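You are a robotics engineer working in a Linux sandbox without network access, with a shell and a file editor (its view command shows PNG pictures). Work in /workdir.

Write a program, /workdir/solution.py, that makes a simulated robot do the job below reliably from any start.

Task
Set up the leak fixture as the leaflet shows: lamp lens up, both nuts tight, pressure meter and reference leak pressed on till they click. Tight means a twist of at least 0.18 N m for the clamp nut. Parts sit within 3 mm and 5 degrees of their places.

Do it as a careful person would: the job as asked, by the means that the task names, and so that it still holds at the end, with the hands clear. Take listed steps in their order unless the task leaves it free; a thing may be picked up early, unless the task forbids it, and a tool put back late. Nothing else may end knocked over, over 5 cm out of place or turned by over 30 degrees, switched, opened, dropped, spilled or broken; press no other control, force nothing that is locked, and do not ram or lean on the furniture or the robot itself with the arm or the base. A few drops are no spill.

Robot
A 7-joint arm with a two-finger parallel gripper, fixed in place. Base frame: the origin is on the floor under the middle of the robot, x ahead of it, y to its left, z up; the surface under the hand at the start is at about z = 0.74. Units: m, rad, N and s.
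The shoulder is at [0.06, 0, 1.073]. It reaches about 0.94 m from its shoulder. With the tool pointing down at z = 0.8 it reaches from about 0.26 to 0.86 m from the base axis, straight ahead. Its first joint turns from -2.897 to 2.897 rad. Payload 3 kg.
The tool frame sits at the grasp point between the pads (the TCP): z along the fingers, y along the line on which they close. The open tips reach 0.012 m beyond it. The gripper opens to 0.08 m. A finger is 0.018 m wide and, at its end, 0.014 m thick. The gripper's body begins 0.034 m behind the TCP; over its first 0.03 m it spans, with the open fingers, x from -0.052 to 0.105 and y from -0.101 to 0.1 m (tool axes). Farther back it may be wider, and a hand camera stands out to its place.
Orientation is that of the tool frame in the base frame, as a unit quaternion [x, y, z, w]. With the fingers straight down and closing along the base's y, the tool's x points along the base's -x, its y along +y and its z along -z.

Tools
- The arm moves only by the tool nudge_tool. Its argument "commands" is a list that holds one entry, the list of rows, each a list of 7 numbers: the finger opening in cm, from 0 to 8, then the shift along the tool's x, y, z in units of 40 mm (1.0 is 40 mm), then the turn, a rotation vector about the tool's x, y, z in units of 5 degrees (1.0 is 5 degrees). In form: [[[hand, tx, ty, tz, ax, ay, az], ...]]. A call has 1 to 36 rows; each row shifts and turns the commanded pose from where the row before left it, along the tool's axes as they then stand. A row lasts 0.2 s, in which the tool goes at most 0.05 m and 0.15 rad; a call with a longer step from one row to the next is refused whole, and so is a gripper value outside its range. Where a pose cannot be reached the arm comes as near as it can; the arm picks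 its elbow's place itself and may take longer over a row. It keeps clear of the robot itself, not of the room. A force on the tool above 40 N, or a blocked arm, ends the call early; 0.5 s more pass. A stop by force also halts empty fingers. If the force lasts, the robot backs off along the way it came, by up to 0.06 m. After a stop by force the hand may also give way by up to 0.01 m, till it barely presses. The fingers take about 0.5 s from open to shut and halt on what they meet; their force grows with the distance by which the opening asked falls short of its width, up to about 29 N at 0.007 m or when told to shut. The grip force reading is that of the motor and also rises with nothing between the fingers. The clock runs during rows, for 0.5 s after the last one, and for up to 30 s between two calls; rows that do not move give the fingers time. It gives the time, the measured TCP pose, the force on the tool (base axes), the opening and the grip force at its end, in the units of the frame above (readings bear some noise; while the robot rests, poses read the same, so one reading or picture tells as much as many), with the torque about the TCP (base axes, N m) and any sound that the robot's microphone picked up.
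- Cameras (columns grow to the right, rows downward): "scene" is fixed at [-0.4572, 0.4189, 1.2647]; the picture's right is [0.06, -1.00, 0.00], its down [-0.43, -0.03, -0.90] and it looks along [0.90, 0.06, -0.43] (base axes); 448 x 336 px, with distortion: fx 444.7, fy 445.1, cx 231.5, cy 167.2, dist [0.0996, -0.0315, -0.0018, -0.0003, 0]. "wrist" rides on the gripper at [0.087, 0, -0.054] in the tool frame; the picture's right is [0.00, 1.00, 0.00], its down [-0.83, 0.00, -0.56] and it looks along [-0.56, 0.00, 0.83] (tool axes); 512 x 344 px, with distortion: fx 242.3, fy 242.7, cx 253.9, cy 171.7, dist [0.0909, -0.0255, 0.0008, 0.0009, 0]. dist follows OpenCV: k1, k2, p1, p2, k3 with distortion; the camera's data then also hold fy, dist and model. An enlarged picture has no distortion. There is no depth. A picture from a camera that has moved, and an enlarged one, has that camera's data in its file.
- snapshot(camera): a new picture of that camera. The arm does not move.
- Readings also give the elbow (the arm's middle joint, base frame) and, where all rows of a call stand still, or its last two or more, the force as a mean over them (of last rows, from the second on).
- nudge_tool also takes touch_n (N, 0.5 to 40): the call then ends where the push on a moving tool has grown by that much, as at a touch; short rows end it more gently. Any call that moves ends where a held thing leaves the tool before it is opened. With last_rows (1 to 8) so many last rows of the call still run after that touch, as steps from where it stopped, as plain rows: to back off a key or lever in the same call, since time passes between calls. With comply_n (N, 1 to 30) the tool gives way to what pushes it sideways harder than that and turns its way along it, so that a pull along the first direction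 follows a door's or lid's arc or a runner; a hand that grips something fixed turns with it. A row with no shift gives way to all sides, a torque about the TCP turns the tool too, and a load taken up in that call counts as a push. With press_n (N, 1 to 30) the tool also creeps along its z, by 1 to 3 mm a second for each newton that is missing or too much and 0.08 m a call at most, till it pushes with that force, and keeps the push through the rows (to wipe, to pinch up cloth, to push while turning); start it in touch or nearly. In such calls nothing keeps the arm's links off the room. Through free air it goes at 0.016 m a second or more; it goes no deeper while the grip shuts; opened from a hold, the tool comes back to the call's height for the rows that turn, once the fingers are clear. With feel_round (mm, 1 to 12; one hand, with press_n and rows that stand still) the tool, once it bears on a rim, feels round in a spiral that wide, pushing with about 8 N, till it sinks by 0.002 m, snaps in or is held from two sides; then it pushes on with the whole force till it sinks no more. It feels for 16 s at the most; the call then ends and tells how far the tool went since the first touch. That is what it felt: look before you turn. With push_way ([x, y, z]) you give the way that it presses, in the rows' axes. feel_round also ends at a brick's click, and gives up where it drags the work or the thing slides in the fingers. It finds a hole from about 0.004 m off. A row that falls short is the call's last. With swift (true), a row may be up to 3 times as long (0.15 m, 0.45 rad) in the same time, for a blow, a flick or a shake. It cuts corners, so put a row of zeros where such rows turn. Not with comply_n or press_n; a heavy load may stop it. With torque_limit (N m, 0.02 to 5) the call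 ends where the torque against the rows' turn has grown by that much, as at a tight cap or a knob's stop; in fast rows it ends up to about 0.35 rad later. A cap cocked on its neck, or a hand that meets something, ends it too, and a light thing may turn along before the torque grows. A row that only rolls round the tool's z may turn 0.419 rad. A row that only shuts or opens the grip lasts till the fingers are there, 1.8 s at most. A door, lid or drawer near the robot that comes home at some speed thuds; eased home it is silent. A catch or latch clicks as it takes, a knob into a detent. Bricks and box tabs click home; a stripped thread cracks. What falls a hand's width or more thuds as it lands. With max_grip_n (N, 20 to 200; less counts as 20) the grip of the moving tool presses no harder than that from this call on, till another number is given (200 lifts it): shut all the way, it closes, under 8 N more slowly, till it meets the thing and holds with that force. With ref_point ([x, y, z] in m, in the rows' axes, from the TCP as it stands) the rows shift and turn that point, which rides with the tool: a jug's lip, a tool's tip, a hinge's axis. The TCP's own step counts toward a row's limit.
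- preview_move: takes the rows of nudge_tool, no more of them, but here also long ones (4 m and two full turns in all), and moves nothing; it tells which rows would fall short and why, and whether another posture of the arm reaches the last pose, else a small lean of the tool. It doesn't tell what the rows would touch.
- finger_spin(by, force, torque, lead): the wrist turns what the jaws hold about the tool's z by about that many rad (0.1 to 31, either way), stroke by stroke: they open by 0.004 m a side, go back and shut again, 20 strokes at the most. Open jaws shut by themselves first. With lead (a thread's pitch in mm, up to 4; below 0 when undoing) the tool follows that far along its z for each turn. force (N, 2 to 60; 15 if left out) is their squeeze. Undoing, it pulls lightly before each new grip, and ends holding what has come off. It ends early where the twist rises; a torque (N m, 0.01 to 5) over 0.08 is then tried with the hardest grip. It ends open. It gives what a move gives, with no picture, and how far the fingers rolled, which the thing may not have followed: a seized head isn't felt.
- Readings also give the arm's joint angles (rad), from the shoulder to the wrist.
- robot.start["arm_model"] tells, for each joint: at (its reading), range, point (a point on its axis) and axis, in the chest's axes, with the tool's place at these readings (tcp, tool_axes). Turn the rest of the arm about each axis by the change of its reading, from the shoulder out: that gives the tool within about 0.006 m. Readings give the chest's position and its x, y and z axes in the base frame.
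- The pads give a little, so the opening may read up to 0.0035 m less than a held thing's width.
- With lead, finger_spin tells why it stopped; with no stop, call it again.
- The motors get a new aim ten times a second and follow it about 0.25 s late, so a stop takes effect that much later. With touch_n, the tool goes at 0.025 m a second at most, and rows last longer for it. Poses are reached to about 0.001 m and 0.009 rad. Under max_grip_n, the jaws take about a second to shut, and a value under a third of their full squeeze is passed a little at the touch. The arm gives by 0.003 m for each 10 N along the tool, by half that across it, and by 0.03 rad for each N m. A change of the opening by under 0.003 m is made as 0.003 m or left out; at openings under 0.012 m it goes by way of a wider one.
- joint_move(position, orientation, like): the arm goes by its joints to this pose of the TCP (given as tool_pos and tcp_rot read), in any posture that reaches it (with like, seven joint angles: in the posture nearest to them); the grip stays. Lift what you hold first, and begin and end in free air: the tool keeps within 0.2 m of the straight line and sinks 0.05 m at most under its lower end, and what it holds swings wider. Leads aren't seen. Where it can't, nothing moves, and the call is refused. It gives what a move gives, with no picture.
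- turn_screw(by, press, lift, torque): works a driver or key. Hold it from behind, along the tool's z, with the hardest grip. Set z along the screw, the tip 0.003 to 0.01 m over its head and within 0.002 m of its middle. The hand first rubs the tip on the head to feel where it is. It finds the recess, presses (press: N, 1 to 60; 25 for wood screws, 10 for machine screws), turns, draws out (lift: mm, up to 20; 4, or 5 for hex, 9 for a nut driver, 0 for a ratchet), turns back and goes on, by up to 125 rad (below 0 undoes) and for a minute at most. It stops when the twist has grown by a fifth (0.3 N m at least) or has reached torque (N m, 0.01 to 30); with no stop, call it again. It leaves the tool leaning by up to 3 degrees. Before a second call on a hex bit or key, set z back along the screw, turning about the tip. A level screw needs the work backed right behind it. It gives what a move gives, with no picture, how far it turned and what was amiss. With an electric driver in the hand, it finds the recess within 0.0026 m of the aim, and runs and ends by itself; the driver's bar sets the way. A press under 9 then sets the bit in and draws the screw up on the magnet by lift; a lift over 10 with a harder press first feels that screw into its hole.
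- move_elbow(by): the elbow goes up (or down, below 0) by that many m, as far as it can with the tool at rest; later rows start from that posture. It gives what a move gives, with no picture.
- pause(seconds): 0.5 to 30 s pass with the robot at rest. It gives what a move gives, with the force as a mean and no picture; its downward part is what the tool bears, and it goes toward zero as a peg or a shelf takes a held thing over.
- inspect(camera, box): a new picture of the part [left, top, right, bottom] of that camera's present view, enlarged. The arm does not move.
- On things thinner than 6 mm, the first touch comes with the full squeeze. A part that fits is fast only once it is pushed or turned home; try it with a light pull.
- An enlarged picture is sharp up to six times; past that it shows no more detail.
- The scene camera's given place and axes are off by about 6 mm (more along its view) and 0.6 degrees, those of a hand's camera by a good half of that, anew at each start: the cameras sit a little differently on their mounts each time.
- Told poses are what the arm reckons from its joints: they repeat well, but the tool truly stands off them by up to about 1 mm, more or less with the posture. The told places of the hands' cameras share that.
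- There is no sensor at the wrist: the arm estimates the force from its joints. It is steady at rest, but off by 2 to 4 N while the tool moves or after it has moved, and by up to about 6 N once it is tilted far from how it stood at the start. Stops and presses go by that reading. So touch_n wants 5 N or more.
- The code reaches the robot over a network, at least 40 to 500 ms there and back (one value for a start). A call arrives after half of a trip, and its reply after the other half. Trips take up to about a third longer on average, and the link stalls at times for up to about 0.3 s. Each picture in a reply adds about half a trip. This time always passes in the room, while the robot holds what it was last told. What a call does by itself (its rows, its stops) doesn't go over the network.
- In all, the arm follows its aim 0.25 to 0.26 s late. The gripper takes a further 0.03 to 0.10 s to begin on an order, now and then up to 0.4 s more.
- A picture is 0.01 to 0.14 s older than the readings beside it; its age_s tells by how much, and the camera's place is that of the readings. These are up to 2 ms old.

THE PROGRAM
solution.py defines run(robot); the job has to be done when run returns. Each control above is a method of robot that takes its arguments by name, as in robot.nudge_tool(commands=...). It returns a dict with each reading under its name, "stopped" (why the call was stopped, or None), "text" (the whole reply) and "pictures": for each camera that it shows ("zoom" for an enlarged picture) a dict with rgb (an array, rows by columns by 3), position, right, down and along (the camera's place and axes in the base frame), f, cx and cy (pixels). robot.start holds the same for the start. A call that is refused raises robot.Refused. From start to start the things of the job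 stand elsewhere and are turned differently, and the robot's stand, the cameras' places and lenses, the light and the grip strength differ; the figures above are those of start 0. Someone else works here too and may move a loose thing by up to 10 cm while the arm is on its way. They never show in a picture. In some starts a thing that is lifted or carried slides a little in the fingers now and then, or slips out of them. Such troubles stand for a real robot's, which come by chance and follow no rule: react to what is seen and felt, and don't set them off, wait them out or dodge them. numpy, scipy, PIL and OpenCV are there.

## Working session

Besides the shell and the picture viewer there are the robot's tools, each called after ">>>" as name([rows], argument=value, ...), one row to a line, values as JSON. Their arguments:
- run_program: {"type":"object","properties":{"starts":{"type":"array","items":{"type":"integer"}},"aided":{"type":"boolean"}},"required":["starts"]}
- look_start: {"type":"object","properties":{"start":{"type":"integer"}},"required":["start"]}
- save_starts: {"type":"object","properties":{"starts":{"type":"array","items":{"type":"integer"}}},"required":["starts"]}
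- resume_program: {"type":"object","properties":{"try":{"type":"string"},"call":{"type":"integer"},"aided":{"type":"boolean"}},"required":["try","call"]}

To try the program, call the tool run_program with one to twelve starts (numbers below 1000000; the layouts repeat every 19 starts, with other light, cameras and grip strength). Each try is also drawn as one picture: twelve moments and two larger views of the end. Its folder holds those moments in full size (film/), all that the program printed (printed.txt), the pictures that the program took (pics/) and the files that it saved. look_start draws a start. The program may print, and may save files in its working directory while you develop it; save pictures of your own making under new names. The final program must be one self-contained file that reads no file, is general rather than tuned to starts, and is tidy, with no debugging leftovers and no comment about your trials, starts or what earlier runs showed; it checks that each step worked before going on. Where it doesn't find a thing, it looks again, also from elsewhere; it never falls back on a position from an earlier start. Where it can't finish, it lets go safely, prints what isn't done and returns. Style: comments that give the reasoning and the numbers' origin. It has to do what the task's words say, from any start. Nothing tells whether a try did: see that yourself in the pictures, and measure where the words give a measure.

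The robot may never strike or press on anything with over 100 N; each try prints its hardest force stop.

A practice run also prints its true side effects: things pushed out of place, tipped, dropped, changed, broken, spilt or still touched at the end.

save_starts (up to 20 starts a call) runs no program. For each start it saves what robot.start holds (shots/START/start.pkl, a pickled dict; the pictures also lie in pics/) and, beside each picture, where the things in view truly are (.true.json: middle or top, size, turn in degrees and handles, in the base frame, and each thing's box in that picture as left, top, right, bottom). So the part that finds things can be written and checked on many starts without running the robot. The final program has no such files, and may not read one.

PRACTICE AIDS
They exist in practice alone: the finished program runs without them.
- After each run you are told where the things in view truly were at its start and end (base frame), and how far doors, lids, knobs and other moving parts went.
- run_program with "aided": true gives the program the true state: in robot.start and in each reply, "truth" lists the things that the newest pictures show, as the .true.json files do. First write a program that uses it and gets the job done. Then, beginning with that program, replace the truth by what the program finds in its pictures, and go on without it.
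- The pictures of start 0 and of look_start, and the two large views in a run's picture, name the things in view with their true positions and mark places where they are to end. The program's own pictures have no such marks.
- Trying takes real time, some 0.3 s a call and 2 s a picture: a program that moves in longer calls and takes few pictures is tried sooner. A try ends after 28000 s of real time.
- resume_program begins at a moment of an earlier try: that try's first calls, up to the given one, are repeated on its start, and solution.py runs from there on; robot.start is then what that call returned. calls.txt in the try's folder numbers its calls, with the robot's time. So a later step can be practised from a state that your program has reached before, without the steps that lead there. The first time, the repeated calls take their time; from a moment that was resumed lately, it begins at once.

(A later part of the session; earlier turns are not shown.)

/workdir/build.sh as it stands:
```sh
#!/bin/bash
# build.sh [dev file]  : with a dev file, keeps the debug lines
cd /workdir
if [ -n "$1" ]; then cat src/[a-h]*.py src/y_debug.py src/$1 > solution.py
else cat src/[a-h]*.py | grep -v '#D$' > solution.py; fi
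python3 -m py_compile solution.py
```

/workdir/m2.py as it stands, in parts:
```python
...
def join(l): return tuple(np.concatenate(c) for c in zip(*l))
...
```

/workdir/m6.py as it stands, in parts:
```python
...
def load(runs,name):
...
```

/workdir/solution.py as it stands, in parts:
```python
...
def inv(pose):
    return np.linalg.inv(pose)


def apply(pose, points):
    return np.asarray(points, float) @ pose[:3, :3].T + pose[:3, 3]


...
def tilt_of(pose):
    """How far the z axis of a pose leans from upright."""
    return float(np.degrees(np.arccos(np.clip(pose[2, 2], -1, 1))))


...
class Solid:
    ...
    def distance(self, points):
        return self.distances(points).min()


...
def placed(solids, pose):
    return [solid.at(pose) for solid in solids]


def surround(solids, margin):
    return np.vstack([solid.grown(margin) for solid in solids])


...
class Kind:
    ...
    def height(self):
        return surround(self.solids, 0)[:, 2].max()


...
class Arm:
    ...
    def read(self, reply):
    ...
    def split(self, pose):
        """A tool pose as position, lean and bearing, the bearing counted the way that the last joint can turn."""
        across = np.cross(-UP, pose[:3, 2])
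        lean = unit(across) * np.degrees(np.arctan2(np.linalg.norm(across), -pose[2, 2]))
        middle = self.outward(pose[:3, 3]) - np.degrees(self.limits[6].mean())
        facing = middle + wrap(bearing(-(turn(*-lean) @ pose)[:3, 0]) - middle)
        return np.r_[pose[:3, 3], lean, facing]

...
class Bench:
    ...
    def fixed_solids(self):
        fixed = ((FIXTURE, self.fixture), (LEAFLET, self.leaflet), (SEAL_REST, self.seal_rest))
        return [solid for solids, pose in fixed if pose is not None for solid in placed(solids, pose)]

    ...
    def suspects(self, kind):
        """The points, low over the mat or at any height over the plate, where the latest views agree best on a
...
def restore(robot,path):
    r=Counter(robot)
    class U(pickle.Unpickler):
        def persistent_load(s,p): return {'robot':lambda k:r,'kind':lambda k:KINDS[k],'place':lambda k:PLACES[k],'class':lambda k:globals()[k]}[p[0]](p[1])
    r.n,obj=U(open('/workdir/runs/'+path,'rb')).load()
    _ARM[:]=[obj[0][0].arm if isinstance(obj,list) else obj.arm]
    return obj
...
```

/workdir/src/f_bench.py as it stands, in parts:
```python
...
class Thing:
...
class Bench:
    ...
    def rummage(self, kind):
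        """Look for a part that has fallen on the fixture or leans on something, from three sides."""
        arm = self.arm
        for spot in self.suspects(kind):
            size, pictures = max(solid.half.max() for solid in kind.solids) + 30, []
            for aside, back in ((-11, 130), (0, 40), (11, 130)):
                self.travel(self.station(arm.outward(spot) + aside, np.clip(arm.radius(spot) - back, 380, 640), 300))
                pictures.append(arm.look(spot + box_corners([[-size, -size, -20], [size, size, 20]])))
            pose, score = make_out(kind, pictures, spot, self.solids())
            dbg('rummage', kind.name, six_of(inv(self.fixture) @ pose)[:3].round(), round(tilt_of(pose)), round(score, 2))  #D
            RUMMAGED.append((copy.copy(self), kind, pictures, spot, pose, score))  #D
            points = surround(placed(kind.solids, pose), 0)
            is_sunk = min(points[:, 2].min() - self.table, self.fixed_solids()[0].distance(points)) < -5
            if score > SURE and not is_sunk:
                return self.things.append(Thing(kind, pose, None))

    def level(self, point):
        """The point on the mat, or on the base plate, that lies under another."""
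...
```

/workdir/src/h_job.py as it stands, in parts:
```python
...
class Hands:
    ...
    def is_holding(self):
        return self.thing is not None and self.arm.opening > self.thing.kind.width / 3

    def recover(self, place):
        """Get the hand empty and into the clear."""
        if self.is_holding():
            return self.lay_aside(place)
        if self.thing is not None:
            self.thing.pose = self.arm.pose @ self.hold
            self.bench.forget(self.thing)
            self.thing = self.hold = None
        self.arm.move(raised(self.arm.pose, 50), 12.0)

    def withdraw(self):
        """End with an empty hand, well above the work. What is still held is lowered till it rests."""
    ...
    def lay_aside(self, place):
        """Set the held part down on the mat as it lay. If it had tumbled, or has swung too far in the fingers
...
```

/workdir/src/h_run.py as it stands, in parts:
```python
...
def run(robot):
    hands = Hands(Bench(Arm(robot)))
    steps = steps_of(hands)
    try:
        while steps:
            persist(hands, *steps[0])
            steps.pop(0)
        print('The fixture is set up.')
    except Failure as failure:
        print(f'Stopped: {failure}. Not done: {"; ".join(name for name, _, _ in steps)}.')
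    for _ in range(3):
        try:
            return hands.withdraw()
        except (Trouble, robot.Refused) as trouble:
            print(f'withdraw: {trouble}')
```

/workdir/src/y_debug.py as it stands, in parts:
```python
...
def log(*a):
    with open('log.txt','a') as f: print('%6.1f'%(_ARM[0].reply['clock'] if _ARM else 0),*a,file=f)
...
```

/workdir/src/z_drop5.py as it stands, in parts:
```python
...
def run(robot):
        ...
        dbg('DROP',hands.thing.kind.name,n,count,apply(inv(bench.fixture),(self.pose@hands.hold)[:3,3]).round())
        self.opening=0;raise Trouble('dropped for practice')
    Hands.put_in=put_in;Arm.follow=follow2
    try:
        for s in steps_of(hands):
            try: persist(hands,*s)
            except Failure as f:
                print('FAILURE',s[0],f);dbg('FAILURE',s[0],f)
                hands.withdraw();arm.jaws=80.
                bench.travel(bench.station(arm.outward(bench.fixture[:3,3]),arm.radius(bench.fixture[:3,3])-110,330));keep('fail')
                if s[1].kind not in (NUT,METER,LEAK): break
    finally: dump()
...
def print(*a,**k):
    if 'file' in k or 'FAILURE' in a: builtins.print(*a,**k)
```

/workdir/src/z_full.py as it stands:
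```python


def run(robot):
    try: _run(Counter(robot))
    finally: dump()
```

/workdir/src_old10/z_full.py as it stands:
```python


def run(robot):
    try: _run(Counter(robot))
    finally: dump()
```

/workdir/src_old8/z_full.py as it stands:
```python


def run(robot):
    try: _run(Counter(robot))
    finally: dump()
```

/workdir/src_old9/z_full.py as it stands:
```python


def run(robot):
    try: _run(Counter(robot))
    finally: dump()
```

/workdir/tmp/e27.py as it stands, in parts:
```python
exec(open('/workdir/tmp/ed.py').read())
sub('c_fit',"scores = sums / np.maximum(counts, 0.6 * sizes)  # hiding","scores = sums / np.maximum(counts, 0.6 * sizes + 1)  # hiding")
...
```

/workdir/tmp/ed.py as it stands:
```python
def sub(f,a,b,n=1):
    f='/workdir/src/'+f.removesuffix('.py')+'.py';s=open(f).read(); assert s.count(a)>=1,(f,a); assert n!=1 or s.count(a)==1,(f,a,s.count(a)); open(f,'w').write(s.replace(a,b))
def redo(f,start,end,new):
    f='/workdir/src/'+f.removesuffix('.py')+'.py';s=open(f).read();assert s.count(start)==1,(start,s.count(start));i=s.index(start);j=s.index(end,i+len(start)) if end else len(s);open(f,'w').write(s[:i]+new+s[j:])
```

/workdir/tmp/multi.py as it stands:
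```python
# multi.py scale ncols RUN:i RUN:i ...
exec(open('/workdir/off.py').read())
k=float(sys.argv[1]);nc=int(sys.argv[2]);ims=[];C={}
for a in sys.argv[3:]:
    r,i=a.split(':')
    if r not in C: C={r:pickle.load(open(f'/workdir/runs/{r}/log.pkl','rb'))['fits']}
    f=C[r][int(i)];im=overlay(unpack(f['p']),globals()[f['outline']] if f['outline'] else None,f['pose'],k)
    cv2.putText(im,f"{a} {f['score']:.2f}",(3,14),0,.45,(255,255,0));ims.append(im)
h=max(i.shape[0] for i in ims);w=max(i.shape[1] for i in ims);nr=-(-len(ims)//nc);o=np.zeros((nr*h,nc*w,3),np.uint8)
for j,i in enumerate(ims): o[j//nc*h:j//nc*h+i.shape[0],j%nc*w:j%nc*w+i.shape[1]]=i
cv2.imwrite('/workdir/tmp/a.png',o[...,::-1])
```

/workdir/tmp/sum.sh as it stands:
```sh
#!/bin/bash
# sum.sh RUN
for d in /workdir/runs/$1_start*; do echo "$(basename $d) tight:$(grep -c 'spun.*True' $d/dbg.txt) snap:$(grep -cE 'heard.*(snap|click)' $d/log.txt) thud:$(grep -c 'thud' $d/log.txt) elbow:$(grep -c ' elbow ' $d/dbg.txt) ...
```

```bash
cd /workdir && cat > tmp/rum.py <<'EOF'
import sys,glob,os,types
os.chdir('/tmp')
src=open('/workdir/solution.py').read()
import importlib.util
spec=importlib.util.spec_from_file_location('solution','/workdir/solution.py');S=importlib.util.module_from_spec(spec);sys.modules['solution']=S;spec.loader.exec_module(S)
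globals().update({k:v for k,v in vars(S).items() if not k.startswith('__')})
S.log=S.dbg=lambda *a:None
class R: start=None;Refused=Exception
for f in sorted(glob.glob('/workdir/runs/*/cp_rum.pkl')):
    try: L=restore(R(),f.split('runs/')[1])
    except Exception as e: print(f,e);continue
    last=None
    for b,kind,pics,spot,pose,score in L:
        pts=surround(placed(kind.solids,pose),0)
        sunk=min(pts[:,2].min()-b.table,b.fixed_solids()[0].distance(pts))
        print(f.split('/')[3],kind.name,'spot',apply(inv(b.fixture),spot).round(),'mid',apply(inv(b.fixture)@pose,[0,0,kind.height()/2]).round(),round(tilt_of(pose)),round(score,2),'sunk',round(sunk,1))
        if kind is not last: print('     new',[apply(inv(b.fixture),s).round().tolist() for s in b.suspects(kind)])
        last=kind
EOF
python3 tmp/rum.py
```

```text
072_start5 nest spot [-6. 12. 56.] mid [-11.  25.  49.] 22 0.95 sunk 0.4
     new [[186.0, -108.0, 32.0], [-378.0, -96.0, 8.0], [162.0, 108.0, 8.0]]
073_start8 nest spot [  6. -42.  56.] mid [ 15. -39.  47.] 89 0.65 sunk -3.8
     new [[0.0, -48.0, 80.0], [-36.0, -180.0, 44.0], [-48.0, -48.0, 134.0]]
074_start9 nest spot [-24. 114.  38.] mid [-25. 115.  32.] 150 0.96 sunk 0.1
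     new [[402.0, -90.0, 8.0], [-372.0, -96.0, 14.0], [-330.0, -48.0, 38.0]]
075_start7 bell spot [-90. -48.   8.] mid [-84. -55.   8.] 54 0.45 sunk -22.6
     new [[-96.0, -6.0, 74.0], [-54.0, -30.0, 122.0], [-108.0, 24.0, 20.0]]
075_start7 bell spot [-96.  -6.  74.] mid [-81. -10.  90.] 69 0.92 sunk 38.1
076_start2 lamp spot [12. 78. 26.] mid [12. 75. 24.] 29 0.72 sunk -1.2
     new [[12.0, 78.0, 26.0], [12.0, 48.0, 68.0], [-60.0, -12.0, 134.0]]
077_start1 nest spot [ 0.  6. 38.] mid [10. 10. 50.] 15 0.84 sunk 0.3
     new [[-390.0, -90.0, 8.0], [-60.0, -12.0, 38.0], [264.0, 204.0, 44.0]]
077_start1 bell spot [78.  0.  8.] mid [81. 15. 10.] 42 0.51 sunk -20.9
     new [[60.0, -30.0, 98.0], [30.0, -12.0, 32.0], [84.0, -42.0, 38.0]]
077_start1 bell spot [-90. -48.   8.] mid [-85. -58.   9.] 59 0.54 sunk -22.8
077_start1 bell spot [ 84. -60.   8.] mid [ 81. -58.   9.] 57 0.39 sunk -22.8
077_start10 bell spot [-72.  -6.   8.] mid [-53.  -6.  -4.] 96 0.58 sunk -32.9
     new [[30.0, -12.0, 20.0], [66.0, -24.0, 122.0], [-90.0, 18.0, 20.0]]
077_start11 nest spot [ -0. -54.  32.] mid [ -4. -55.  39.] 0 0.94 sunk -0.2
     new [[-378.0, 132.0, 8.0], [-372.0, 78.0, 44.0], [-390.0, -90.0, 8.0]]
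077_start11 nest spot [  6. -24.  20.] mid [ 10. -28.  39.] 0 0.93 sunk 0.2
077_start11 nut spot [-30. -54.  38.] mid [-31. -53.  36.] 91 0.75 sunk -0.5
     new [[396.0, -90.0, 8.0], [174.0, -96.0, 8.0], [372.0, -102.0, 44.0]]
077_start15 nest spot [ 0.  0. 26.] mid [ 1. -6. 49.] 20 0.97 sunk 1.4
     new [[-390.0, -90.0, 8.0], [-186.0, -96.0, 8.0], [-336.0, -102.0, 44.0]]
077_start15 seal ring spot [-330.  -36.   32.] mid [-335.  -28.   24.] 53 0.91 sunk 0.4
     new [[318.0, 78.0, 8.0], [306.0, 12.0, 44.0], [252.0, 66.0, 44.0]]
077_start15 lamp spot [96. 42.  8.] mid [101.  42.  37.] 0 0.8 sunk -0.2
     new [[42.0, -78.0, 20.0], [96.0, 18.0, 20.0], [-108.0, 24.0, 26.0]]
077_start15 bell spot [78.  6.  8.] mid [83. 18.  7.] 50 0.52 sunk -24.3
     new [[30.0, -6.0, 26.0], [60.0, -30.0, 116.0], [96.0, 18.0, 20.0]]
077_start15 bell spot [-90. -48.   8.] mid [-85. -56.   8.] 57 0.5 sunk -23.8
077_start15 bell spot [ 90. -60.  14.] mid [ 85. -57.  -4.] 66 0.46 sunk -35.9
077_start3 nest spot [ 12. -72.  56.] mid [ 14. -71.  50.] 89 0.87 sunk 0.4
     new [[-390.0, -90.0, 8.0], [-174.0, -96.0, 8.0], [-108.0, -108.0, 98.0]]
077_start3 nut spot [-24.  -0. 110.] mid [-25.  -1. 106.] 1 0.83 sunk 75.6
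     new [[12.0, 24.0, 44.0], [-42.0, -12.0, 134.0], [168.0, -96.0, 8.0]]
077_start5 nest spot [24. 36. 38.] mid [ 6. 36. 39.] 1 0.93 sunk 0.1
     new [[-384.0, -96.0, 8.0], [-168.0, -102.0, 38.0], [-126.0, -102.0, 92.0]]
077_start5 lamp spot [-126.  -36.   26.] mid [-134.  -33.   24.] 35 0.86 sunk -0.9
     new [[36.0, -78.0, 14.0], [-36.0, -78.0, 20.0], [-90.0, -78.0, 8.0]]
077_start5 bar spot [ 12. -96.  20.] mid [ 29. -78.  26.] 15 0.93 sunk -0.9
     new [[126.0, -96.0, 116.0], [132.0, -66.0, 68.0], [138.0, -36.0, 20.0]]
077_start5 nut spot [-24.   0. 104.] mid [-23.  -6. 105.] 0 0.9 sunk 74.7
     new [[390.0, -96.0, 8.0], [168.0, -96.0, 8.0], [168.0, 126.0, 8.0]]
```

```bash
cd /workdir && ./build.sh && awk 'length>120{print FILENAME": "FNR": "length}' solution.py; grep -nE "dbg\(|log\(|#D|RUMMAGED|snap\(" solution.py; wc -l solution.py; ./build.sh z_full.py
```

```text
2093 solution.py
```

>>> run_program(starts=[141,142,143,144,145,146,147,148,149,150,151,152])

```text
start 141: the program ran to its end; ended at 799 s after 305 calls; force stops 0; side effects: none; picture: runs/078_start141/film.png
truly, at the start (base frame, m): nylon nest middle [0.282, 0.563, 0.758], turned 15.0 degrees; seal ring middle [0.344, 0.679, 0.755], turned 113.0 degrees; deck lamp middle [0.475, 0.64, 0.757], turned -58.0 degrees; test bell middle [0.617, 0.535, 0.755], turned 78.0 degrees; clamp bar middle [0.763, 0.35, 0.747], turned 94.0 degrees; pressure meter middle [0.553, 0.248, 0.759], turned 168.0 degrees; reference leak middle [0.829, 0.13, 0.751], turned 34.0 degrees; clamp nut middle [0.496, 0.343, 0.75], turned -162.0 degrees; clamp nut middle [0.683, 0.453, 0.75], turned -174.0 degrees; seal rest middle [0.344, 0.679, 0.746], turned 23.0 degrees
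truly, at the end (base frame, m): nylon nest middle [0.541, 0.47, 0.778], turned -45.0 degrees; seal ring middle [0.541, 0.471, 0.788], turned 173.0 degrees; deck lamp middle [0.54, 0.47, 0.792], turned -110.0 degrees; test bell middle [0.542, 0.469, 0.806], turned -110.0 degrees; clamp bar middle [0.541, 0.47, 0.829], turned -45.0 degrees; pressure meter middle [0.448, 0.49, 0.788], turned -38.0 degrees; reference leak middle [0.561, 0.377, 0.79], turned -64.0 degrees; clamp nut middle [0.59, 0.421, 0.846], turned 150.0 degrees; clamp nut middle [0.491, 0.52, 0.846], turned 154.0 degrees
The fixture is set up.

start 142: the program ran to its end; ended at 866 s after 382 calls; force stops 0; side effects: none; picture: runs/078_start142/film.png
truly, at the start (base frame, m): nylon nest middle [0.2, 0.648, 0.758], turned -83.0 degrees; seal ring middle [0.18, 0.784, 0.755], turned 167.0 degrees; deck lamp middle [0.321, 0.746, 0.757], turned 149.0 degrees; test bell middle [0.533, 0.671, 0.755], turned -103.0 degrees; clamp bar middle [0.679, 0.237, 0.747], turned -116.0 degrees; pressure meter middle [0.518, 0.33, 0.759], turned 40.0 degrees; reference leak middle [0.618, 0.383, 0.751], turned 59.0 degrees; clamp nut middle [0.457, 0.299, 0.75], turned 175.0 degrees; clamp nut middle [0.36, 0.398, 0.75], turned -97.0 degrees; seal rest middle [0.18, 0.784, 0.746], turned 77.0 degrees
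truly, at the end (base frame, m): nylon nest middle [0.435, 0.576, 0.778], turned -45.0 degrees; seal ring middle [0.435, 0.576, 0.788], turned -145.0 degrees; deck lamp middle [0.436, 0.577, 0.792], turned 169.0 degrees; test bell middle [0.435, 0.576, 0.806], turned 140.0 degrees; clamp bar middle [0.435, 0.576, 0.829], turned -45.0 degrees; pressure meter middle [0.342, 0.596, 0.788], turned -126.0 degrees; reference leak middle [0.455, 0.483, 0.79], turned -43.0 degrees; clamp nut middle [0.385, 0.626, 0.846], turned 164.0 degrees; clamp nut middle [0.484, 0.527, 0.846], turned -125.0 degrees
fit the nest: it slipped out of the fingers
fit the pressure meter: it slipped out of the fingers
fit the pressure meter: it slipped out of the fingers
The fixture is set up.

start 143: the program ran to its end; ended at 941 s after 317 calls; force stops 0; side effects: none; picture: runs/078_start143/film.png
truly, at the start (base frame, m): nylon nest middle [0.62, 0.551, 0.758], turned -22.0 degrees; seal ring middle [0.421, 0.666, 0.755], turned 101.0 degrees; deck lamp middle [0.249, 0.578, 0.757], turned -25.0 degrees; test bell middle [0.391, 0.446, 0.755], turned 143.0 degrees; clamp bar middle [0.873, 0.092, 0.747], turned 11.0 degrees; pressure meter middle [0.552, 0.163, 0.759], turned 22.0 degrees; reference leak middle [0.727, 0.19, 0.751], turned 142.0 degrees; clamp nut middle [0.777, 0.363, 0.75], turned -99.0 degrees; clamp nut middle [0.705, 0.125, 0.75], turned -139.0 degrees
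truly, at the end (base frame, m): nylon nest middle [0.612, 0.4, 0.778], turned -45.0 degrees; seal ring middle [0.613, 0.4, 0.788], turned -172.0 degrees; deck lamp middle [0.613, 0.4, 0.792], turned -87.0 degrees; test bell middle [0.612, 0.399, 0.806], turned 107.0 degrees; clamp bar middle [0.612, 0.4, 0.829], turned -45.0 degrees; pressure meter middle [0.518, 0.419, 0.788], turned -175.0 degrees; reference leak middle [0.631, 0.306, 0.79], turned -63.0 degrees; clamp nut middle [0.661, 0.35, 0.846], turned -130.0 degrees; clamp nut middle [0.562, 0.449, 0.846], turned -134.0 degrees
fit the reference leak: it slipped out of the fingers
The fixture is set up.

start 144: the program ran to its end; ended at 785 s after 305 calls; force stops 0; side effects: none; picture: runs/078_start144/film.png
truly, at the start (base frame, m): nylon nest middle [0.225, 0.494, 0.758], turned 98.0 degrees; seal ring middle [0.09, 0.712, 0.755], turned 146.0 degrees; deck lamp middle [-0.002, 0.774, 0.757], turned 79.0 degrees; test bell middle [0.077, 0.841, 0.755], turned 133.0 degrees; clamp bar middle [0.666, 0.467, 0.747], turned -140.0 degrees; pressure meter middle [0.455, 0.379, 0.759], turned -48.0 degrees; reference leak middle [0.542, 0.543, 0.751], turned 142.0 degrees; clamp nut middle [0.741, 0.441, 0.75], turned -24.0 degrees; clamp nut middle [0.416, 0.453, 0.75], turned 91.0 degrees
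truly, at the end (base frame, m): nylon nest middle [0.364, 0.647, 0.778], turned 135.0 degrees; seal ring middle [0.365, 0.648, 0.788], turned -174.0 degrees; deck lamp middle [0.364, 0.647, 0.792], turned 74.0 degrees; test bell middle [0.364, 0.647, 0.806], turned 136.0 degrees; clamp bar middle [0.364, 0.646, 0.829], turned -45.0 degrees; pressure meter middle [0.271, 0.667, 0.788], turned 100.0 degrees; reference leak middle [0.384, 0.554, 0.79], turned -18.0 degrees; clamp nut middle [0.414, 0.598, 0.846], turned -23.0 degrees; clamp nut middle [0.315, 0.697, 0.846], turned 65.0 degrees
The fixture is set up.

start 145: the program ran to its end; ended at 805 s after 331 calls; force stops 0; side effects: none; picture: runs/078_start145/film.png
truly, at the start (base frame, m): nylon nest middle [0.237, 0.509, 0.758], turned -103.0 degrees; seal ring middle [0.303, 0.826, 0.755], turned 138.0 degrees; deck lamp middle [0.416, 0.324, 0.757], turned 111.0 degrees; test bell middle [0.332, 0.619, 0.755], turned 64.0 degrees; clamp bar middle [0.672, 0.335, 0.747], turned 130.0 degrees; pressure meter middle [0.754, 0.398, 0.759], turned 131.0 degrees; reference leak middle [0.699, 0.512, 0.751], turned -12.0 degrees; clamp nut middle [0.627, 0.282, 0.75], turned 141.0 degrees; clamp nut middle [0.688, 0.436, 0.75], turned 68.0 degrees
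truly, at the end (base frame, m): nylon nest middle [0.506, 0.506, 0.778], turned -45.0 degrees; seal ring middle [0.506, 0.505, 0.788], turned -122.0 degrees; deck lamp middle [0.506, 0.505, 0.792], turned 154.0 degrees; test bell middle [0.506, 0.506, 0.806], turned 75.0 degrees; clamp bar middle [0.506, 0.506, 0.829], turned -45.0 degrees; pressure meter middle [0.412, 0.525, 0.788], turned 126.0 degrees; reference leak middle [0.525, 0.412, 0.79], turned -18.0 degrees; clamp nut middle [0.456, 0.555, 0.846], turned 143.0 degrees; clamp nut middle [0.555, 0.456, 0.846], turned 68.0 degrees
The fixture is set up.

start 146: the program ran to its end; ended at 982 s after 340 calls; force stops 0; side effects: none; picture: runs/078_start146/film.png
truly, at the start (base frame, m): nylon nest middle [0.385, 0.378, 0.758], turned -163.0 degrees; seal ring middle [0.183, 0.633, 0.755], turned 170.0 degrees; deck lamp middle [0.402, 0.602, 0.757], turned -60.0 degrees; test bell middle [0.34, 0.773, 0.755], turned 47.0 degrees; clamp bar middle [0.848, 0.348, 0.747], turned -24.0 degrees; pressure meter middle [0.762, 0.151, 0.759], turned -147.0 degrees; reference leak middle [0.555, 0.137, 0.751], turned 177.0 degrees; clamp nut middle [0.428, 0.249, 0.75], turned -179.0 degrees; clamp nut middle [0.679, 0.195, 0.75], turned -75.0 degrees
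truly, at the end (base frame, m): nylon nest middle [0.541, 0.47, 0.778], turned 135.0 degrees; seal ring middle [0.541, 0.47, 0.788], turned -174.0 degrees; deck lamp middle [0.541, 0.469, 0.792], turned -57.0 degrees; test bell middle [0.54, 0.47, 0.806], turned -30.0 degrees; clamp bar middle [0.541, 0.471, 0.829], turned 135.0 degrees; pressure meter middle [0.448, 0.49, 0.788], turned 80.0 degrees; reference leak middle [0.561, 0.377, 0.79], turned -42.0 degrees; clamp nut middle [0.59, 0.421, 0.846], turned 161.0 degrees; clamp nut middle [0.491, 0.52, 0.846], turned -75.0 degrees
fit the pressure meter: it is not between the fingers
fit the pressure meter: it has to be taken another way
fit the reference leak: it has to be taken another way
The fixture is set up.

start 147: the program ran to its end; ended at 881 s after 323 calls; force stops 0; side effects: none; picture: runs/078_start147/film.png
truly, at the start (base frame, m): nylon nest middle [0.406, 0.564, 0.758], turned 24.0 degrees; seal ring middle [0.304, 0.676, 0.755], turned 131.0 degrees; deck lamp middle [0.639, 0.516, 0.757], turned -40.0 degrees; test bell middle [0.49, 0.655, 0.755], turned 75.0 degrees; clamp bar middle [0.517, 0.267, 0.747], turned 124.0 degrees; pressure meter middle [0.416, 0.374, 0.759], turned -22.0 degrees; reference leak middle [0.734, 0.467, 0.751], turned -125.0 degrees; clamp nut middle [0.781, 0.421, 0.75], turned 122.0 degrees; clamp nut middle [0.643, 0.278, 0.75], turned -139.0 degrees
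truly, at the end (base frame, m): nylon nest middle [0.576, 0.435, 0.778], turned -45.0 degrees; seal ring middle [0.576, 0.436, 0.788], turned 90.0 degrees; deck lamp middle [0.575, 0.436, 0.792], turned -77.0 degrees; test bell middle [0.576, 0.435, 0.806], turned -72.0 degrees; clamp bar middle [0.577, 0.435, 0.829], turned 135.0 degrees; pressure meter middle [0.483, 0.455, 0.788], turned 108.0 degrees; reference leak middle [0.596, 0.342, 0.79], turned -63.0 degrees; clamp nut middle [0.626, 0.385, 0.846], turned 72.0 degrees; clamp nut middle [0.527, 0.484, 0.846], turned -94.0 degrees
fit the bell: it does not sit right
The fixture is set up.

start 148: the program ran to its end; ended at 957 s after 312 calls; force stops 0; side effects: none; picture: runs/078_start148/film.png
truly, at the start (base frame, m): nylon nest middle [0.53, 0.605, 0.758], turned 0.0 degrees; seal ring middle [0.362, 0.757, 0.755], turned 98.0 degrees; deck lamp middle [0.759, 0.364, 0.757], turned -156.0 degrees; test bell middle [0.424, 0.669, 0.755], turned 158.0 degrees; clamp bar middle [0.753, 0.143, 0.747], turned 60.0 degrees; pressure meter middle [0.736, 0.272, 0.759], turned 158.0 degrees; reference leak middle [0.855, 0.256, 0.751], turned 72.0 degrees; clamp nut middle [0.718, 0.454, 0.75], turned -169.0 degrees; clamp nut middle [0.481, 0.347, 0.75], turned -3.0 degrees
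truly, at the end (base frame, m): nylon nest middle [0.577, 0.435, 0.778], turned -45.0 degrees; seal ring middle [0.577, 0.435, 0.788], turned -178.0 degrees; deck lamp middle [0.576, 0.436, 0.792], turned 174.0 degrees; test bell middle [0.577, 0.436, 0.806], turned 105.0 degrees; clamp bar middle [0.576, 0.436, 0.829], turned -45.0 degrees; pressure meter middle [0.483, 0.455, 0.788], turned -8.0 degrees; reference leak middle [0.596, 0.342, 0.79], turned 117.0 degrees; clamp nut middle [0.626, 0.385, 0.846], turned -8.0 degrees; clamp nut middle [0.527, 0.484, 0.846], turned -21.0 degrees
fit the reference leak: it slipped out of the fingers
The fixture is set up.

start 149: the program ran to its end; ended at 760 s after 317 calls; force stops 0; side effects: none; picture: runs/078_start149/film.png
truly, at the start (base frame, m): nylon nest middle [0.455, 0.556, 0.758], turned -160.0 degrees; seal ring middle [0.367, 0.665, 0.755], turned 136.0 degrees; deck lamp middle [0.434, 0.35, 0.757], turned -44.0 degrees; test bell middle [0.726, 0.484, 0.755], turned 148.0 degrees; clamp bar middle [0.826, 0.362, 0.747], turned -33.0 degrees; pressure meter middle [0.849, 0.165, 0.759], turned 169.0 degrees; reference leak middle [0.744, 0.238, 0.751], turned 56.0 degrees; clamp nut middle [0.658, 0.221, 0.75], turned 128.0 degrees; clamp nut middle [0.683, 0.049, 0.75], turned 120.0 degrees; seal rest middle [0.367, 0.665, 0.746], turned 46.0 degrees
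truly, at the end (base frame, m): nylon nest middle [0.612, 0.4, 0.778], turned 135.0 degrees; seal ring middle [0.612, 0.401, 0.788], turned 83.0 degrees; deck lamp middle [0.611, 0.4, 0.792], turned -81.0 degrees; test bell middle [0.612, 0.399, 0.806], turned 135.0 degrees; clamp bar middle [0.612, 0.4, 0.829], turned -45.0 degrees; pressure meter middle [0.518, 0.419, 0.788], turned -164.0 degrees; reference leak middle [0.631, 0.306, 0.79], turned -63.0 degrees; clamp nut middle [0.661, 0.35, 0.846], turned 76.0 degrees; clamp nut middle [0.562, 0.449, 0.846], turned 134.0 degrees
The fixture is set up.

start 150: the program ran to its end; ended at 823 s after 318 calls; force stops 0; side effects: none; picture: runs/078_start150/film.png
truly, at the start (base frame, m): nylon nest middle [0.374, 0.587, 0.758], turned -168.0 degrees; seal ring middle [0.387, 0.732, 0.755], turned 105.0 degrees; deck lamp middle [0.523, 0.62, 0.757], turned 59.0 degrees; test bell middle [0.158, 0.629, 0.755], turned -67.0 degrees; clamp bar middle [0.485, 0.219, 0.747], turned 173.0 degrees; pressure meter middle [0.462, 0.36, 0.759], turned 145.0 degrees; reference leak middle [0.76, 0.413, 0.751], turned -19.0 degrees; clamp nut middle [0.664, 0.523, 0.75], turned 81.0 degrees; clamp nut middle [0.74, 0.263, 0.75], turned -49.0 degrees
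truly, at the end (base frame, m): nylon nest middle [0.541, 0.471, 0.778], turned 135.0 degrees; seal ring middle [0.541, 0.471, 0.788], turned -170.0 degrees; deck lamp middle [0.54, 0.471, 0.792], turned 15.0 degrees; test bell middle [0.541, 0.47, 0.806], turned -136.0 degrees; clamp bar middle [0.541, 0.471, 0.829], turned 135.0 degrees; pressure meter middle [0.448, 0.49, 0.788], turned -77.0 degrees; reference leak middle [0.561, 0.377, 0.79], turned -19.0 degrees; clamp nut middle [0.59, 0.421, 0.846], turned -134.0 degrees; clamp nut middle [0.491, 0.52, 0.846], turned -46.0 degrees
The fixture is set up.

start 151: the program ran to its end; ended at 893 s after 334 calls; force stops 0; side effects: none; picture: runs/078_start151/film.png
truly, at the start (base frame, m): nylon nest middle [0.413, 0.63, 0.758], turned -141.0 degrees; seal ring middle [0.362, 0.726, 0.755], turned 169.0 degrees; deck lamp middle [0.534, 0.578, 0.757], turned -4.0 degrees; test bell middle [0.344, 0.492, 0.755], turned -43.0 degrees; clamp bar middle [0.86, 0.35, 0.747], turned 129.0 degrees; pressure meter middle [0.692, 0.468, 0.759], turned 31.0 degrees; reference leak middle [0.709, 0.188, 0.751], turned 24.0 degrees; clamp nut middle [0.53, 0.126, 0.75], turned -129.0 degrees; clamp nut middle [0.826, 0.22, 0.75], turned -48.0 degrees
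truly, at the end (base frame, m): nylon nest middle [0.577, 0.435, 0.778], turned 135.0 degrees; seal ring middle [0.577, 0.436, 0.788], turned 90.0 degrees; deck lamp middle [0.576, 0.436, 0.792], turned -48.0 degrees; test bell middle [0.577, 0.435, 0.806], turned -95.0 degrees; clamp bar middle [0.576, 0.435, 0.829], turned -45.0 degrees; pressure meter middle [0.483, 0.455, 0.788], turned 11.0 degrees; reference leak middle [0.596, 0.342, 0.79], turned -43.0 degrees; clamp nut middle [0.527, 0.484, 0.846], turned -129.0 degrees; clamp nut middle [0.626, 0.385, 0.846], turned -78.0 degrees
fit the nest: it is not where it was
The fixture is set up.

start 152: the program ran to its end; ended at 773 s after 331 calls; force stops 0; side effects: none; picture: runs/078_start152/film.png
truly, at the start (base frame, m): nylon nest middle [0.302, 0.602, 0.758], turned 61.0 degrees; seal ring middle [0.233, 0.748, 0.755], turned 157.0 degrees; deck lamp middle [0.132, 0.661, 0.757], turned 36.0 degrees; test bell middle [0.455, 0.704, 0.755], turned -133.0 degrees; clamp bar middle [0.805, 0.28, 0.747], turned 77.0 degrees; pressure meter middle [0.607, 0.147, 0.759], turned 138.0 degrees; reference leak middle [0.595, 0.336, 0.751], turned 59.0 degrees; clamp nut middle [0.644, 0.577, 0.75], turned 132.0 degrees; clamp nut middle [0.697, 0.521, 0.75], turned -71.0 degrees
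truly, at the end (base frame, m): nylon nest middle [0.506, 0.506, 0.778], turned -45.0 degrees; seal ring middle [0.506, 0.506, 0.788], turned 177.0 degrees; deck lamp middle [0.505, 0.505, 0.792], turned 38.0 degrees; test bell middle [0.505, 0.506, 0.806], turned -96.0 degrees; clamp bar middle [0.506, 0.505, 0.829], turned 135.0 degrees; pressure meter middle [0.412, 0.525, 0.788], turned -59.0 degrees; reference leak middle [0.525, 0.412, 0.79], turned -18.0 degrees; clamp nut middle [0.555, 0.456, 0.846], turned 83.0 degrees; clamp nut middle [0.456, 0.555, 0.846], turned -80.0 degrees
fit the bell: it slipped out of the fingers
The fixture is set up.
```

```bash
cd /workdir && tmp/sum.sh 078; grep -B6 -A8 'does not sit' runs/078_start147/dbg.txt | cut -c1-170; grep -A32 'plan pressure' runs/078_start146/dbg.txt | head -50 | cut -c1-170
```

```text
078_start141 tight:3 snap:2 thud:0 elbow:1/0 aside:91, drawn:0 ins:9 minfix:0.71 0.79 minplaced:0.86 0.91 mingauge:0.89 0.91 
078_start142 tight:3 snap:2 thud:0 elbow:5/0 aside:falls,falls,falls, drawn:0 ins:9 minfix:0.76 0.76 minplaced:0.0 0.71 mingauge:0.84 0.88 
078_start143 tight:3 snap:2 thud:0 elbow:2/0 aside:91, drawn:0 ins:9 minfix:0.37 0.74 minplaced:0.89 0.91 mingauge:0.81 0.9 
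078_start144 tight:3 snap:2 thud:0 elbow:5/0 aside:91, drawn:0 ins:9 minfix:0.68 0.76 minplaced:0.79 0.9 mingauge:0.92 0.92 
078_start145 tight:3 snap:2 thud:0 elbow:2/0 aside:91, drawn:0 ins:9 minfix:0.5 0.77 minplaced:0.86 0.88 mingauge:0.84 0.91 
078_start146 tight:3 snap:2 thud:0 elbow:3/0 aside:0, drawn:0 ins:9 minfix:0.73 0.82 minplaced:0.88 0.94 mingauge:0.89 0.92 
078_start147 tight:3 snap:2 thud:0 elbow:1/0 aside:91, drawn:0 ins:10 minfix:0.77 0.81 minplaced:0.92 0.94 mingauge:0.88 0.88 
078_start148 tight:3 snap:2 thud:0 elbow:3/0 aside:91, drawn:0 ins:9 minfix:0.76 0.82 minplaced:0.88 0.88 mingauge:0.92 0.93 
078_start149 tight:3 snap:2 thud:0 elbow:3/0 aside:0,91, drawn:0 ins:9 minfix:0.82 0.85 minplaced:0.84 0.91 mingauge:0.88 0.89 
078_start150 tight:3 snap:2 thud:0 elbow:3/0 aside:91, drawn:0 ins:9 minfix:0.71 0.79 minplaced:0.81 0.9 mingauge:0.89 0.9 
078_start151 tight:3 snap:2 thud:0 elbow:4/0 aside:0, drawn:1 ins:9 minfix:0.7 0.74 minplaced:0.87 0.88 mingauge:0.0 0.0 
078_start152 tight:3 snap:2 thud:0 elbow:3/0 aside:91, drawn:0 ins:9 minfix:0.43 0.72 minplaced:0.4 0.81 mingauge:0.81 0.92 
 161.6 plan bell True (0, 0, 0, 0) 0 9 r 782
 167.6 gauge bell [ 2.9 -0.5 -0.6  0.   0.   0. ] 0.96
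 175.8 closed 57.1 34.6 [-0.7  0.6  0.9]
 183.5 fixture [ 0.11 -0.04  0.3  -0.05  0.   -0.04] 0.95
 190.5 in [ 1.3  0.1  0.5 -0.  -0.5  0. ] [-3.3 -0.8 12.2]
 196.0 PLACED bell [-0.1 -1.1  3.2  6.1 -0.8 -0. ] 0.94
 196.0 TROUBLE it does not sit right
 201.4 PLACED bell [-0.7 -1.1  3.1  4.9 -3.9 -8. ] 0.97
 201.4 plan bell True (0, 0, 0, 0) 0 12 r 673
 207.6 gauge bell [ 0.3  0.3  0.3 -0.3 -0.4  0. ] 0.88
 215.8 closed 56.8 34.8 [-0.5  0.6  0.2]
 224.7 fixture [-0.16  0.02 -0.11  0.    0.01  0.02] 0.95
 233.4 in [ 0.5  0.7  0.4  0.1 -0.3 -0.5] [-3.1 -1.2 10.6]
 238.6 PLACED bell [-0.8  0.4  0.6 -0.  -0.   0. ] 0.97
 238.6 plan bar True (-15, 180, 0, 0) 0 17 r 528
 867.4 plan pressure meter True (-15, 0, 0, 0) 0 8 r 717
 873.5 gauge pressure meter [1.2 0.2 0.2 0.  0.  0. ] 0.96
 877.3 TROUBLE it is not between the fingers
 879.2 plan pressure meter True (-15, 0, 0, 0) 0 9 r 718
 882.7 gauge pressure meter [ 0.1  0.3 -0.3  0.   0.   0. ] 0.89
 882.7 TROUBLE it has to be taken another way
 885.4 plan pressure meter True (-15, 0, 0, 0) 0 9 r 734
 891.0 gauge pressure meter [ 0.2  0.4 -0.1  0.   0.   0. ] 0.92
 896.4 closed 36.7 27.2 [1.3 0.3 1.3]
 912.0 fixture [-0.01 -0.42  0.67  0.    0.04  0.5 ] 0.73
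 916.3 in [ 0.2 -0.5  1.4 -0.2  0.2 -0.1] [-1.1 -2.2 11.7]
 918.4 pressed [-2.1 -2.5 22. ] True
 922.3 PLACED pressure meter [-0.4  0.3  1.9 -0.2 -0.5 -0.1] 0.88
 922.3 plan reference leak True (25, 180, 0, 0) 0 18 r 516
 931.0 gauge reference leak [  -2.    -0.5   40.3 -178.    -0.    -4. ] 1.0
 931.0 TROUBLE it has to be taken another way
 933.1 plan reference leak True (25, 180, 0, 0) 0 14 r 513
 939.4 elbow [-0.243  0.4    0.511  1.957 -0.08   1.26  -2.813]
 948.3 gauge reference leak [ 0.1 -0.4 -0.8 -0.1  0.  -0. ] 0.95
 953.3 closed 20.9 27.0 [-0.5  0.9  0. ]
 962.4 fixture [ 0.3   0.27  0.07 -0.01  0.29  0.01] 0.9
 967.5 in [ 0.1  0.2  0.   0.  -0.3 -0.1] [-2.9 -4.8 12. ]
 971.4 PLACED reference leak [-0.6  0.2 -0.5  0.1 -0.4 -0. ] 0.94
 976.1 elbow [0.066 0.794 0.386 1.496 0.723 1.55  0.866]
```

```bash
cd /workdir && awk '$1>=183 && $1<=197' runs/078_start147/log.txt | cut -c1-230; python3 - <<'EOF'
import pickle
L=pickle.load(open('/workdir/runs/078_start147/log.pkl','rb'))['fits']
print([(i,f['outline'],round(f['clock'],1),round(f['score'],2)) for i,f in enumerate(L) if 150<f['clock']<202])
EOF
```

```text
 183.5 hold [-0.5   0.06 20.78] [-0.02  0.02  0.03  0.02  0.05  0.  ] 0.94 57.0
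 183.5 fixture [ 0.11 -0.04  0.3  -0.05  0.   -0.04] 0.95
 183.5 #111 nudge_tool {} 3 -> 186.5 0.057 34.7 [0.4, 0.7, 1.1] [-0.1, 0.07, 0.04] Q 0.98 0.73 -0.32 1.68 0.3 0.79 0.4 EQ 
 186.5 line_up [0.2  0.61 0.2 ]
 186.5 free [0.4 0.7 1.1]
 186.5 #113 nudge_tool {'press_n': 12, 'push_way': [-0.009623957197854558, 0.005289897454958166, 0.9999396963981226], 'comply_n': 5} 12 -> 190.5 0.057 34.4 [-3.3, -0.8, 12.2] [-0.07, -0.21, -0.03] Q 0.97 0.77 -0.3 1.67 0.3 0.76 0.
 190.5 stop [-1.7  0.2 20.   0.1 -0.3  0. ] [-3.3 -0.8 12.2]
 190.5 hold [-0.71  0.07 20.84] [-0.15  0.    0.06 -0.   -0.28  0.  ] 0.96 57.0
 190.5 in [ 1.3  0.1  0.5 -0.  -0.5  0. ] [-3.3 -0.8 12.2]
 190.5 #115 nudge_tool {} 1 -> 192.3 0.057 34.5 [-1.1, 1.3, 5.4] [-0.09, -0.41, -0.04] Q 0.96 0.76 -0.3 1.68 0.3 0.76 0.39 EQ 
 192.3 #116 nudge_tool {} 1 -> 194.1 0.068 0.1 [-2.0, 0.0, 0.7] [0.0, -0.27, -0.09] Q 0.97 0.76 -0.3 1.68 0.3 0.76 0.39 EQ 
 194.1 #117 nudge_tool {} 5 -> 196.0 0.068 0.1 [0.2, 1.2, 0.7] [-0.15, -0.02, 0.14] Q 0.98 0.68 -0.32 1.7 0.27 0.82 0.41 EQ 
 196.0 stop [ 1.6  0.1  1.3 -0.  -0.  -0.1] [0.2 1.2 0.7]
 196.0 PLACED bell [-0.1 -1.1  3.2  6.1 -0.8 -0. ] 0.94
 196.0 TROUBLE it does not sit right
 196.0 #119 nudge_tool {} 6 -> 199.0 0.068 0.1 [-0.8, 0.7, -1.5] [0.02, -0.15, -0.11] Q 0.98 0.6 -0.33 1.69 0.24 0.91 0.43 EQ 
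[(94, 'lamp_outline', 156.4, np.float64(0.93)), (95, 'lamp_outline', 161.6, np.float64(1.0)), (96, 'lamp_outline', 161.6, np.float64(1.0)), (97, 'bell_outline', 167.6, np.float64(0.96)), (98, 'bell_outline', 173.3, np.float64(0.98)), (99, 'bell_outline', 177.4, np.float64(0.98)), (100, 'bell_outline', 183.5, np.float64(0.94)), (101, 'fixture_outline', 183.5, np.float64(0.95)), (102, 'bell_outline', 190.5, np.float64(0.96)), (103, 'bell_outline', 196.0, np.float64(0.94)), (104, 'bell_outline', 196.0, np.float64(0.94)), (105, 'bell_outline', 201.4, np.float64(0.96)), (106, 'bell_outline', 201.4, np.float64(0.97))]
```

```bash
cd /workdir && python3 tmp/multi.py 0.9 3 078_start147:102 078_start147:104 078_start147:106
```

```text
(no output)
```

View /workdir/tmp/a.png

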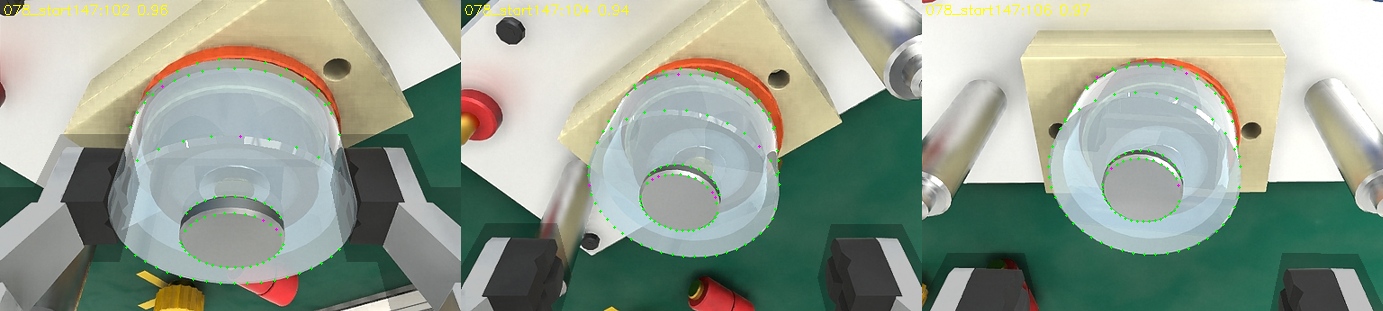

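```bash
cd /workdir && grep -l crack runs/0[67]*/log.txt | head; cat > tmp/e28.py <<'EOF'
exec(open('/workdir/tmp/ed.py').read())
sub('f_bench','''                return self.things.append(Thing(kind, pose, None))
''','''                self.things.append(Thing(kind, pose, None))
                return
''')
sub('h_job','''        if self.is_holding():
            return self.lay_aside(place)
''','''        if self.is_holding():
            self.lay_aside(place)
            return
''')
sub('h_run','''            return hands.withdraw()
''','''            hands.withdraw()
            return
''')
EOF
python3 tmp/e28.py && ./build.sh z_full.py && python3 - <<'EOF'
import ast,re
src=''.join(l for f in sorted(__import__('glob').glob('/workdir/src/[a-h]*.py')) for l in open(f) if not l.rstrip().endswith('#D'))
t=ast.parse(src)
names=set()
for n in ast.walk(t):
    if isinstance(n,(ast.FunctionDef,ast.ClassDef)): names.add(n.name)
    if isinstance(n,ast.Name) and isinstance(n.ctx,ast.Store): names.add(n.id)
    if isinstance(n,ast.Attribute) and isinstance(n.ctx,ast.Store): names.add(n.attr)
    if isinstance(n,ast.arg): names.add(n.arg)
loads=[n.id for n in ast.walk(t) if isinstance(n,ast.Name) and isinstance(n.ctx,ast.Load)]+[n.attr for n in ast.walk(t) if isinstance(n,ast.Attribute) and isinstance(n.ctx,ast.Load)]
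print('never loaded',sorted(n for n in names if n not in loads))
for f in ast.walk(t):
    if isinstance(f,ast.FunctionDef):
        st={n.id for n in ast.walk(f) if isinstance(n,ast.Name) and isinstance(n.ctx,ast.Store)}|{a.arg for a in f.args.args}
        ld={n.id for n in ast.walk(f) if isinstance(n,ast.Name) and isinstance(n.ctx,ast.Load)}
        u=st-ld-{'_','self'}
        if u: print(f.name,u)
EOF
```

```text
never loaded ['_', '__init__', 'run']
leaflet_outline {'eye'}
```

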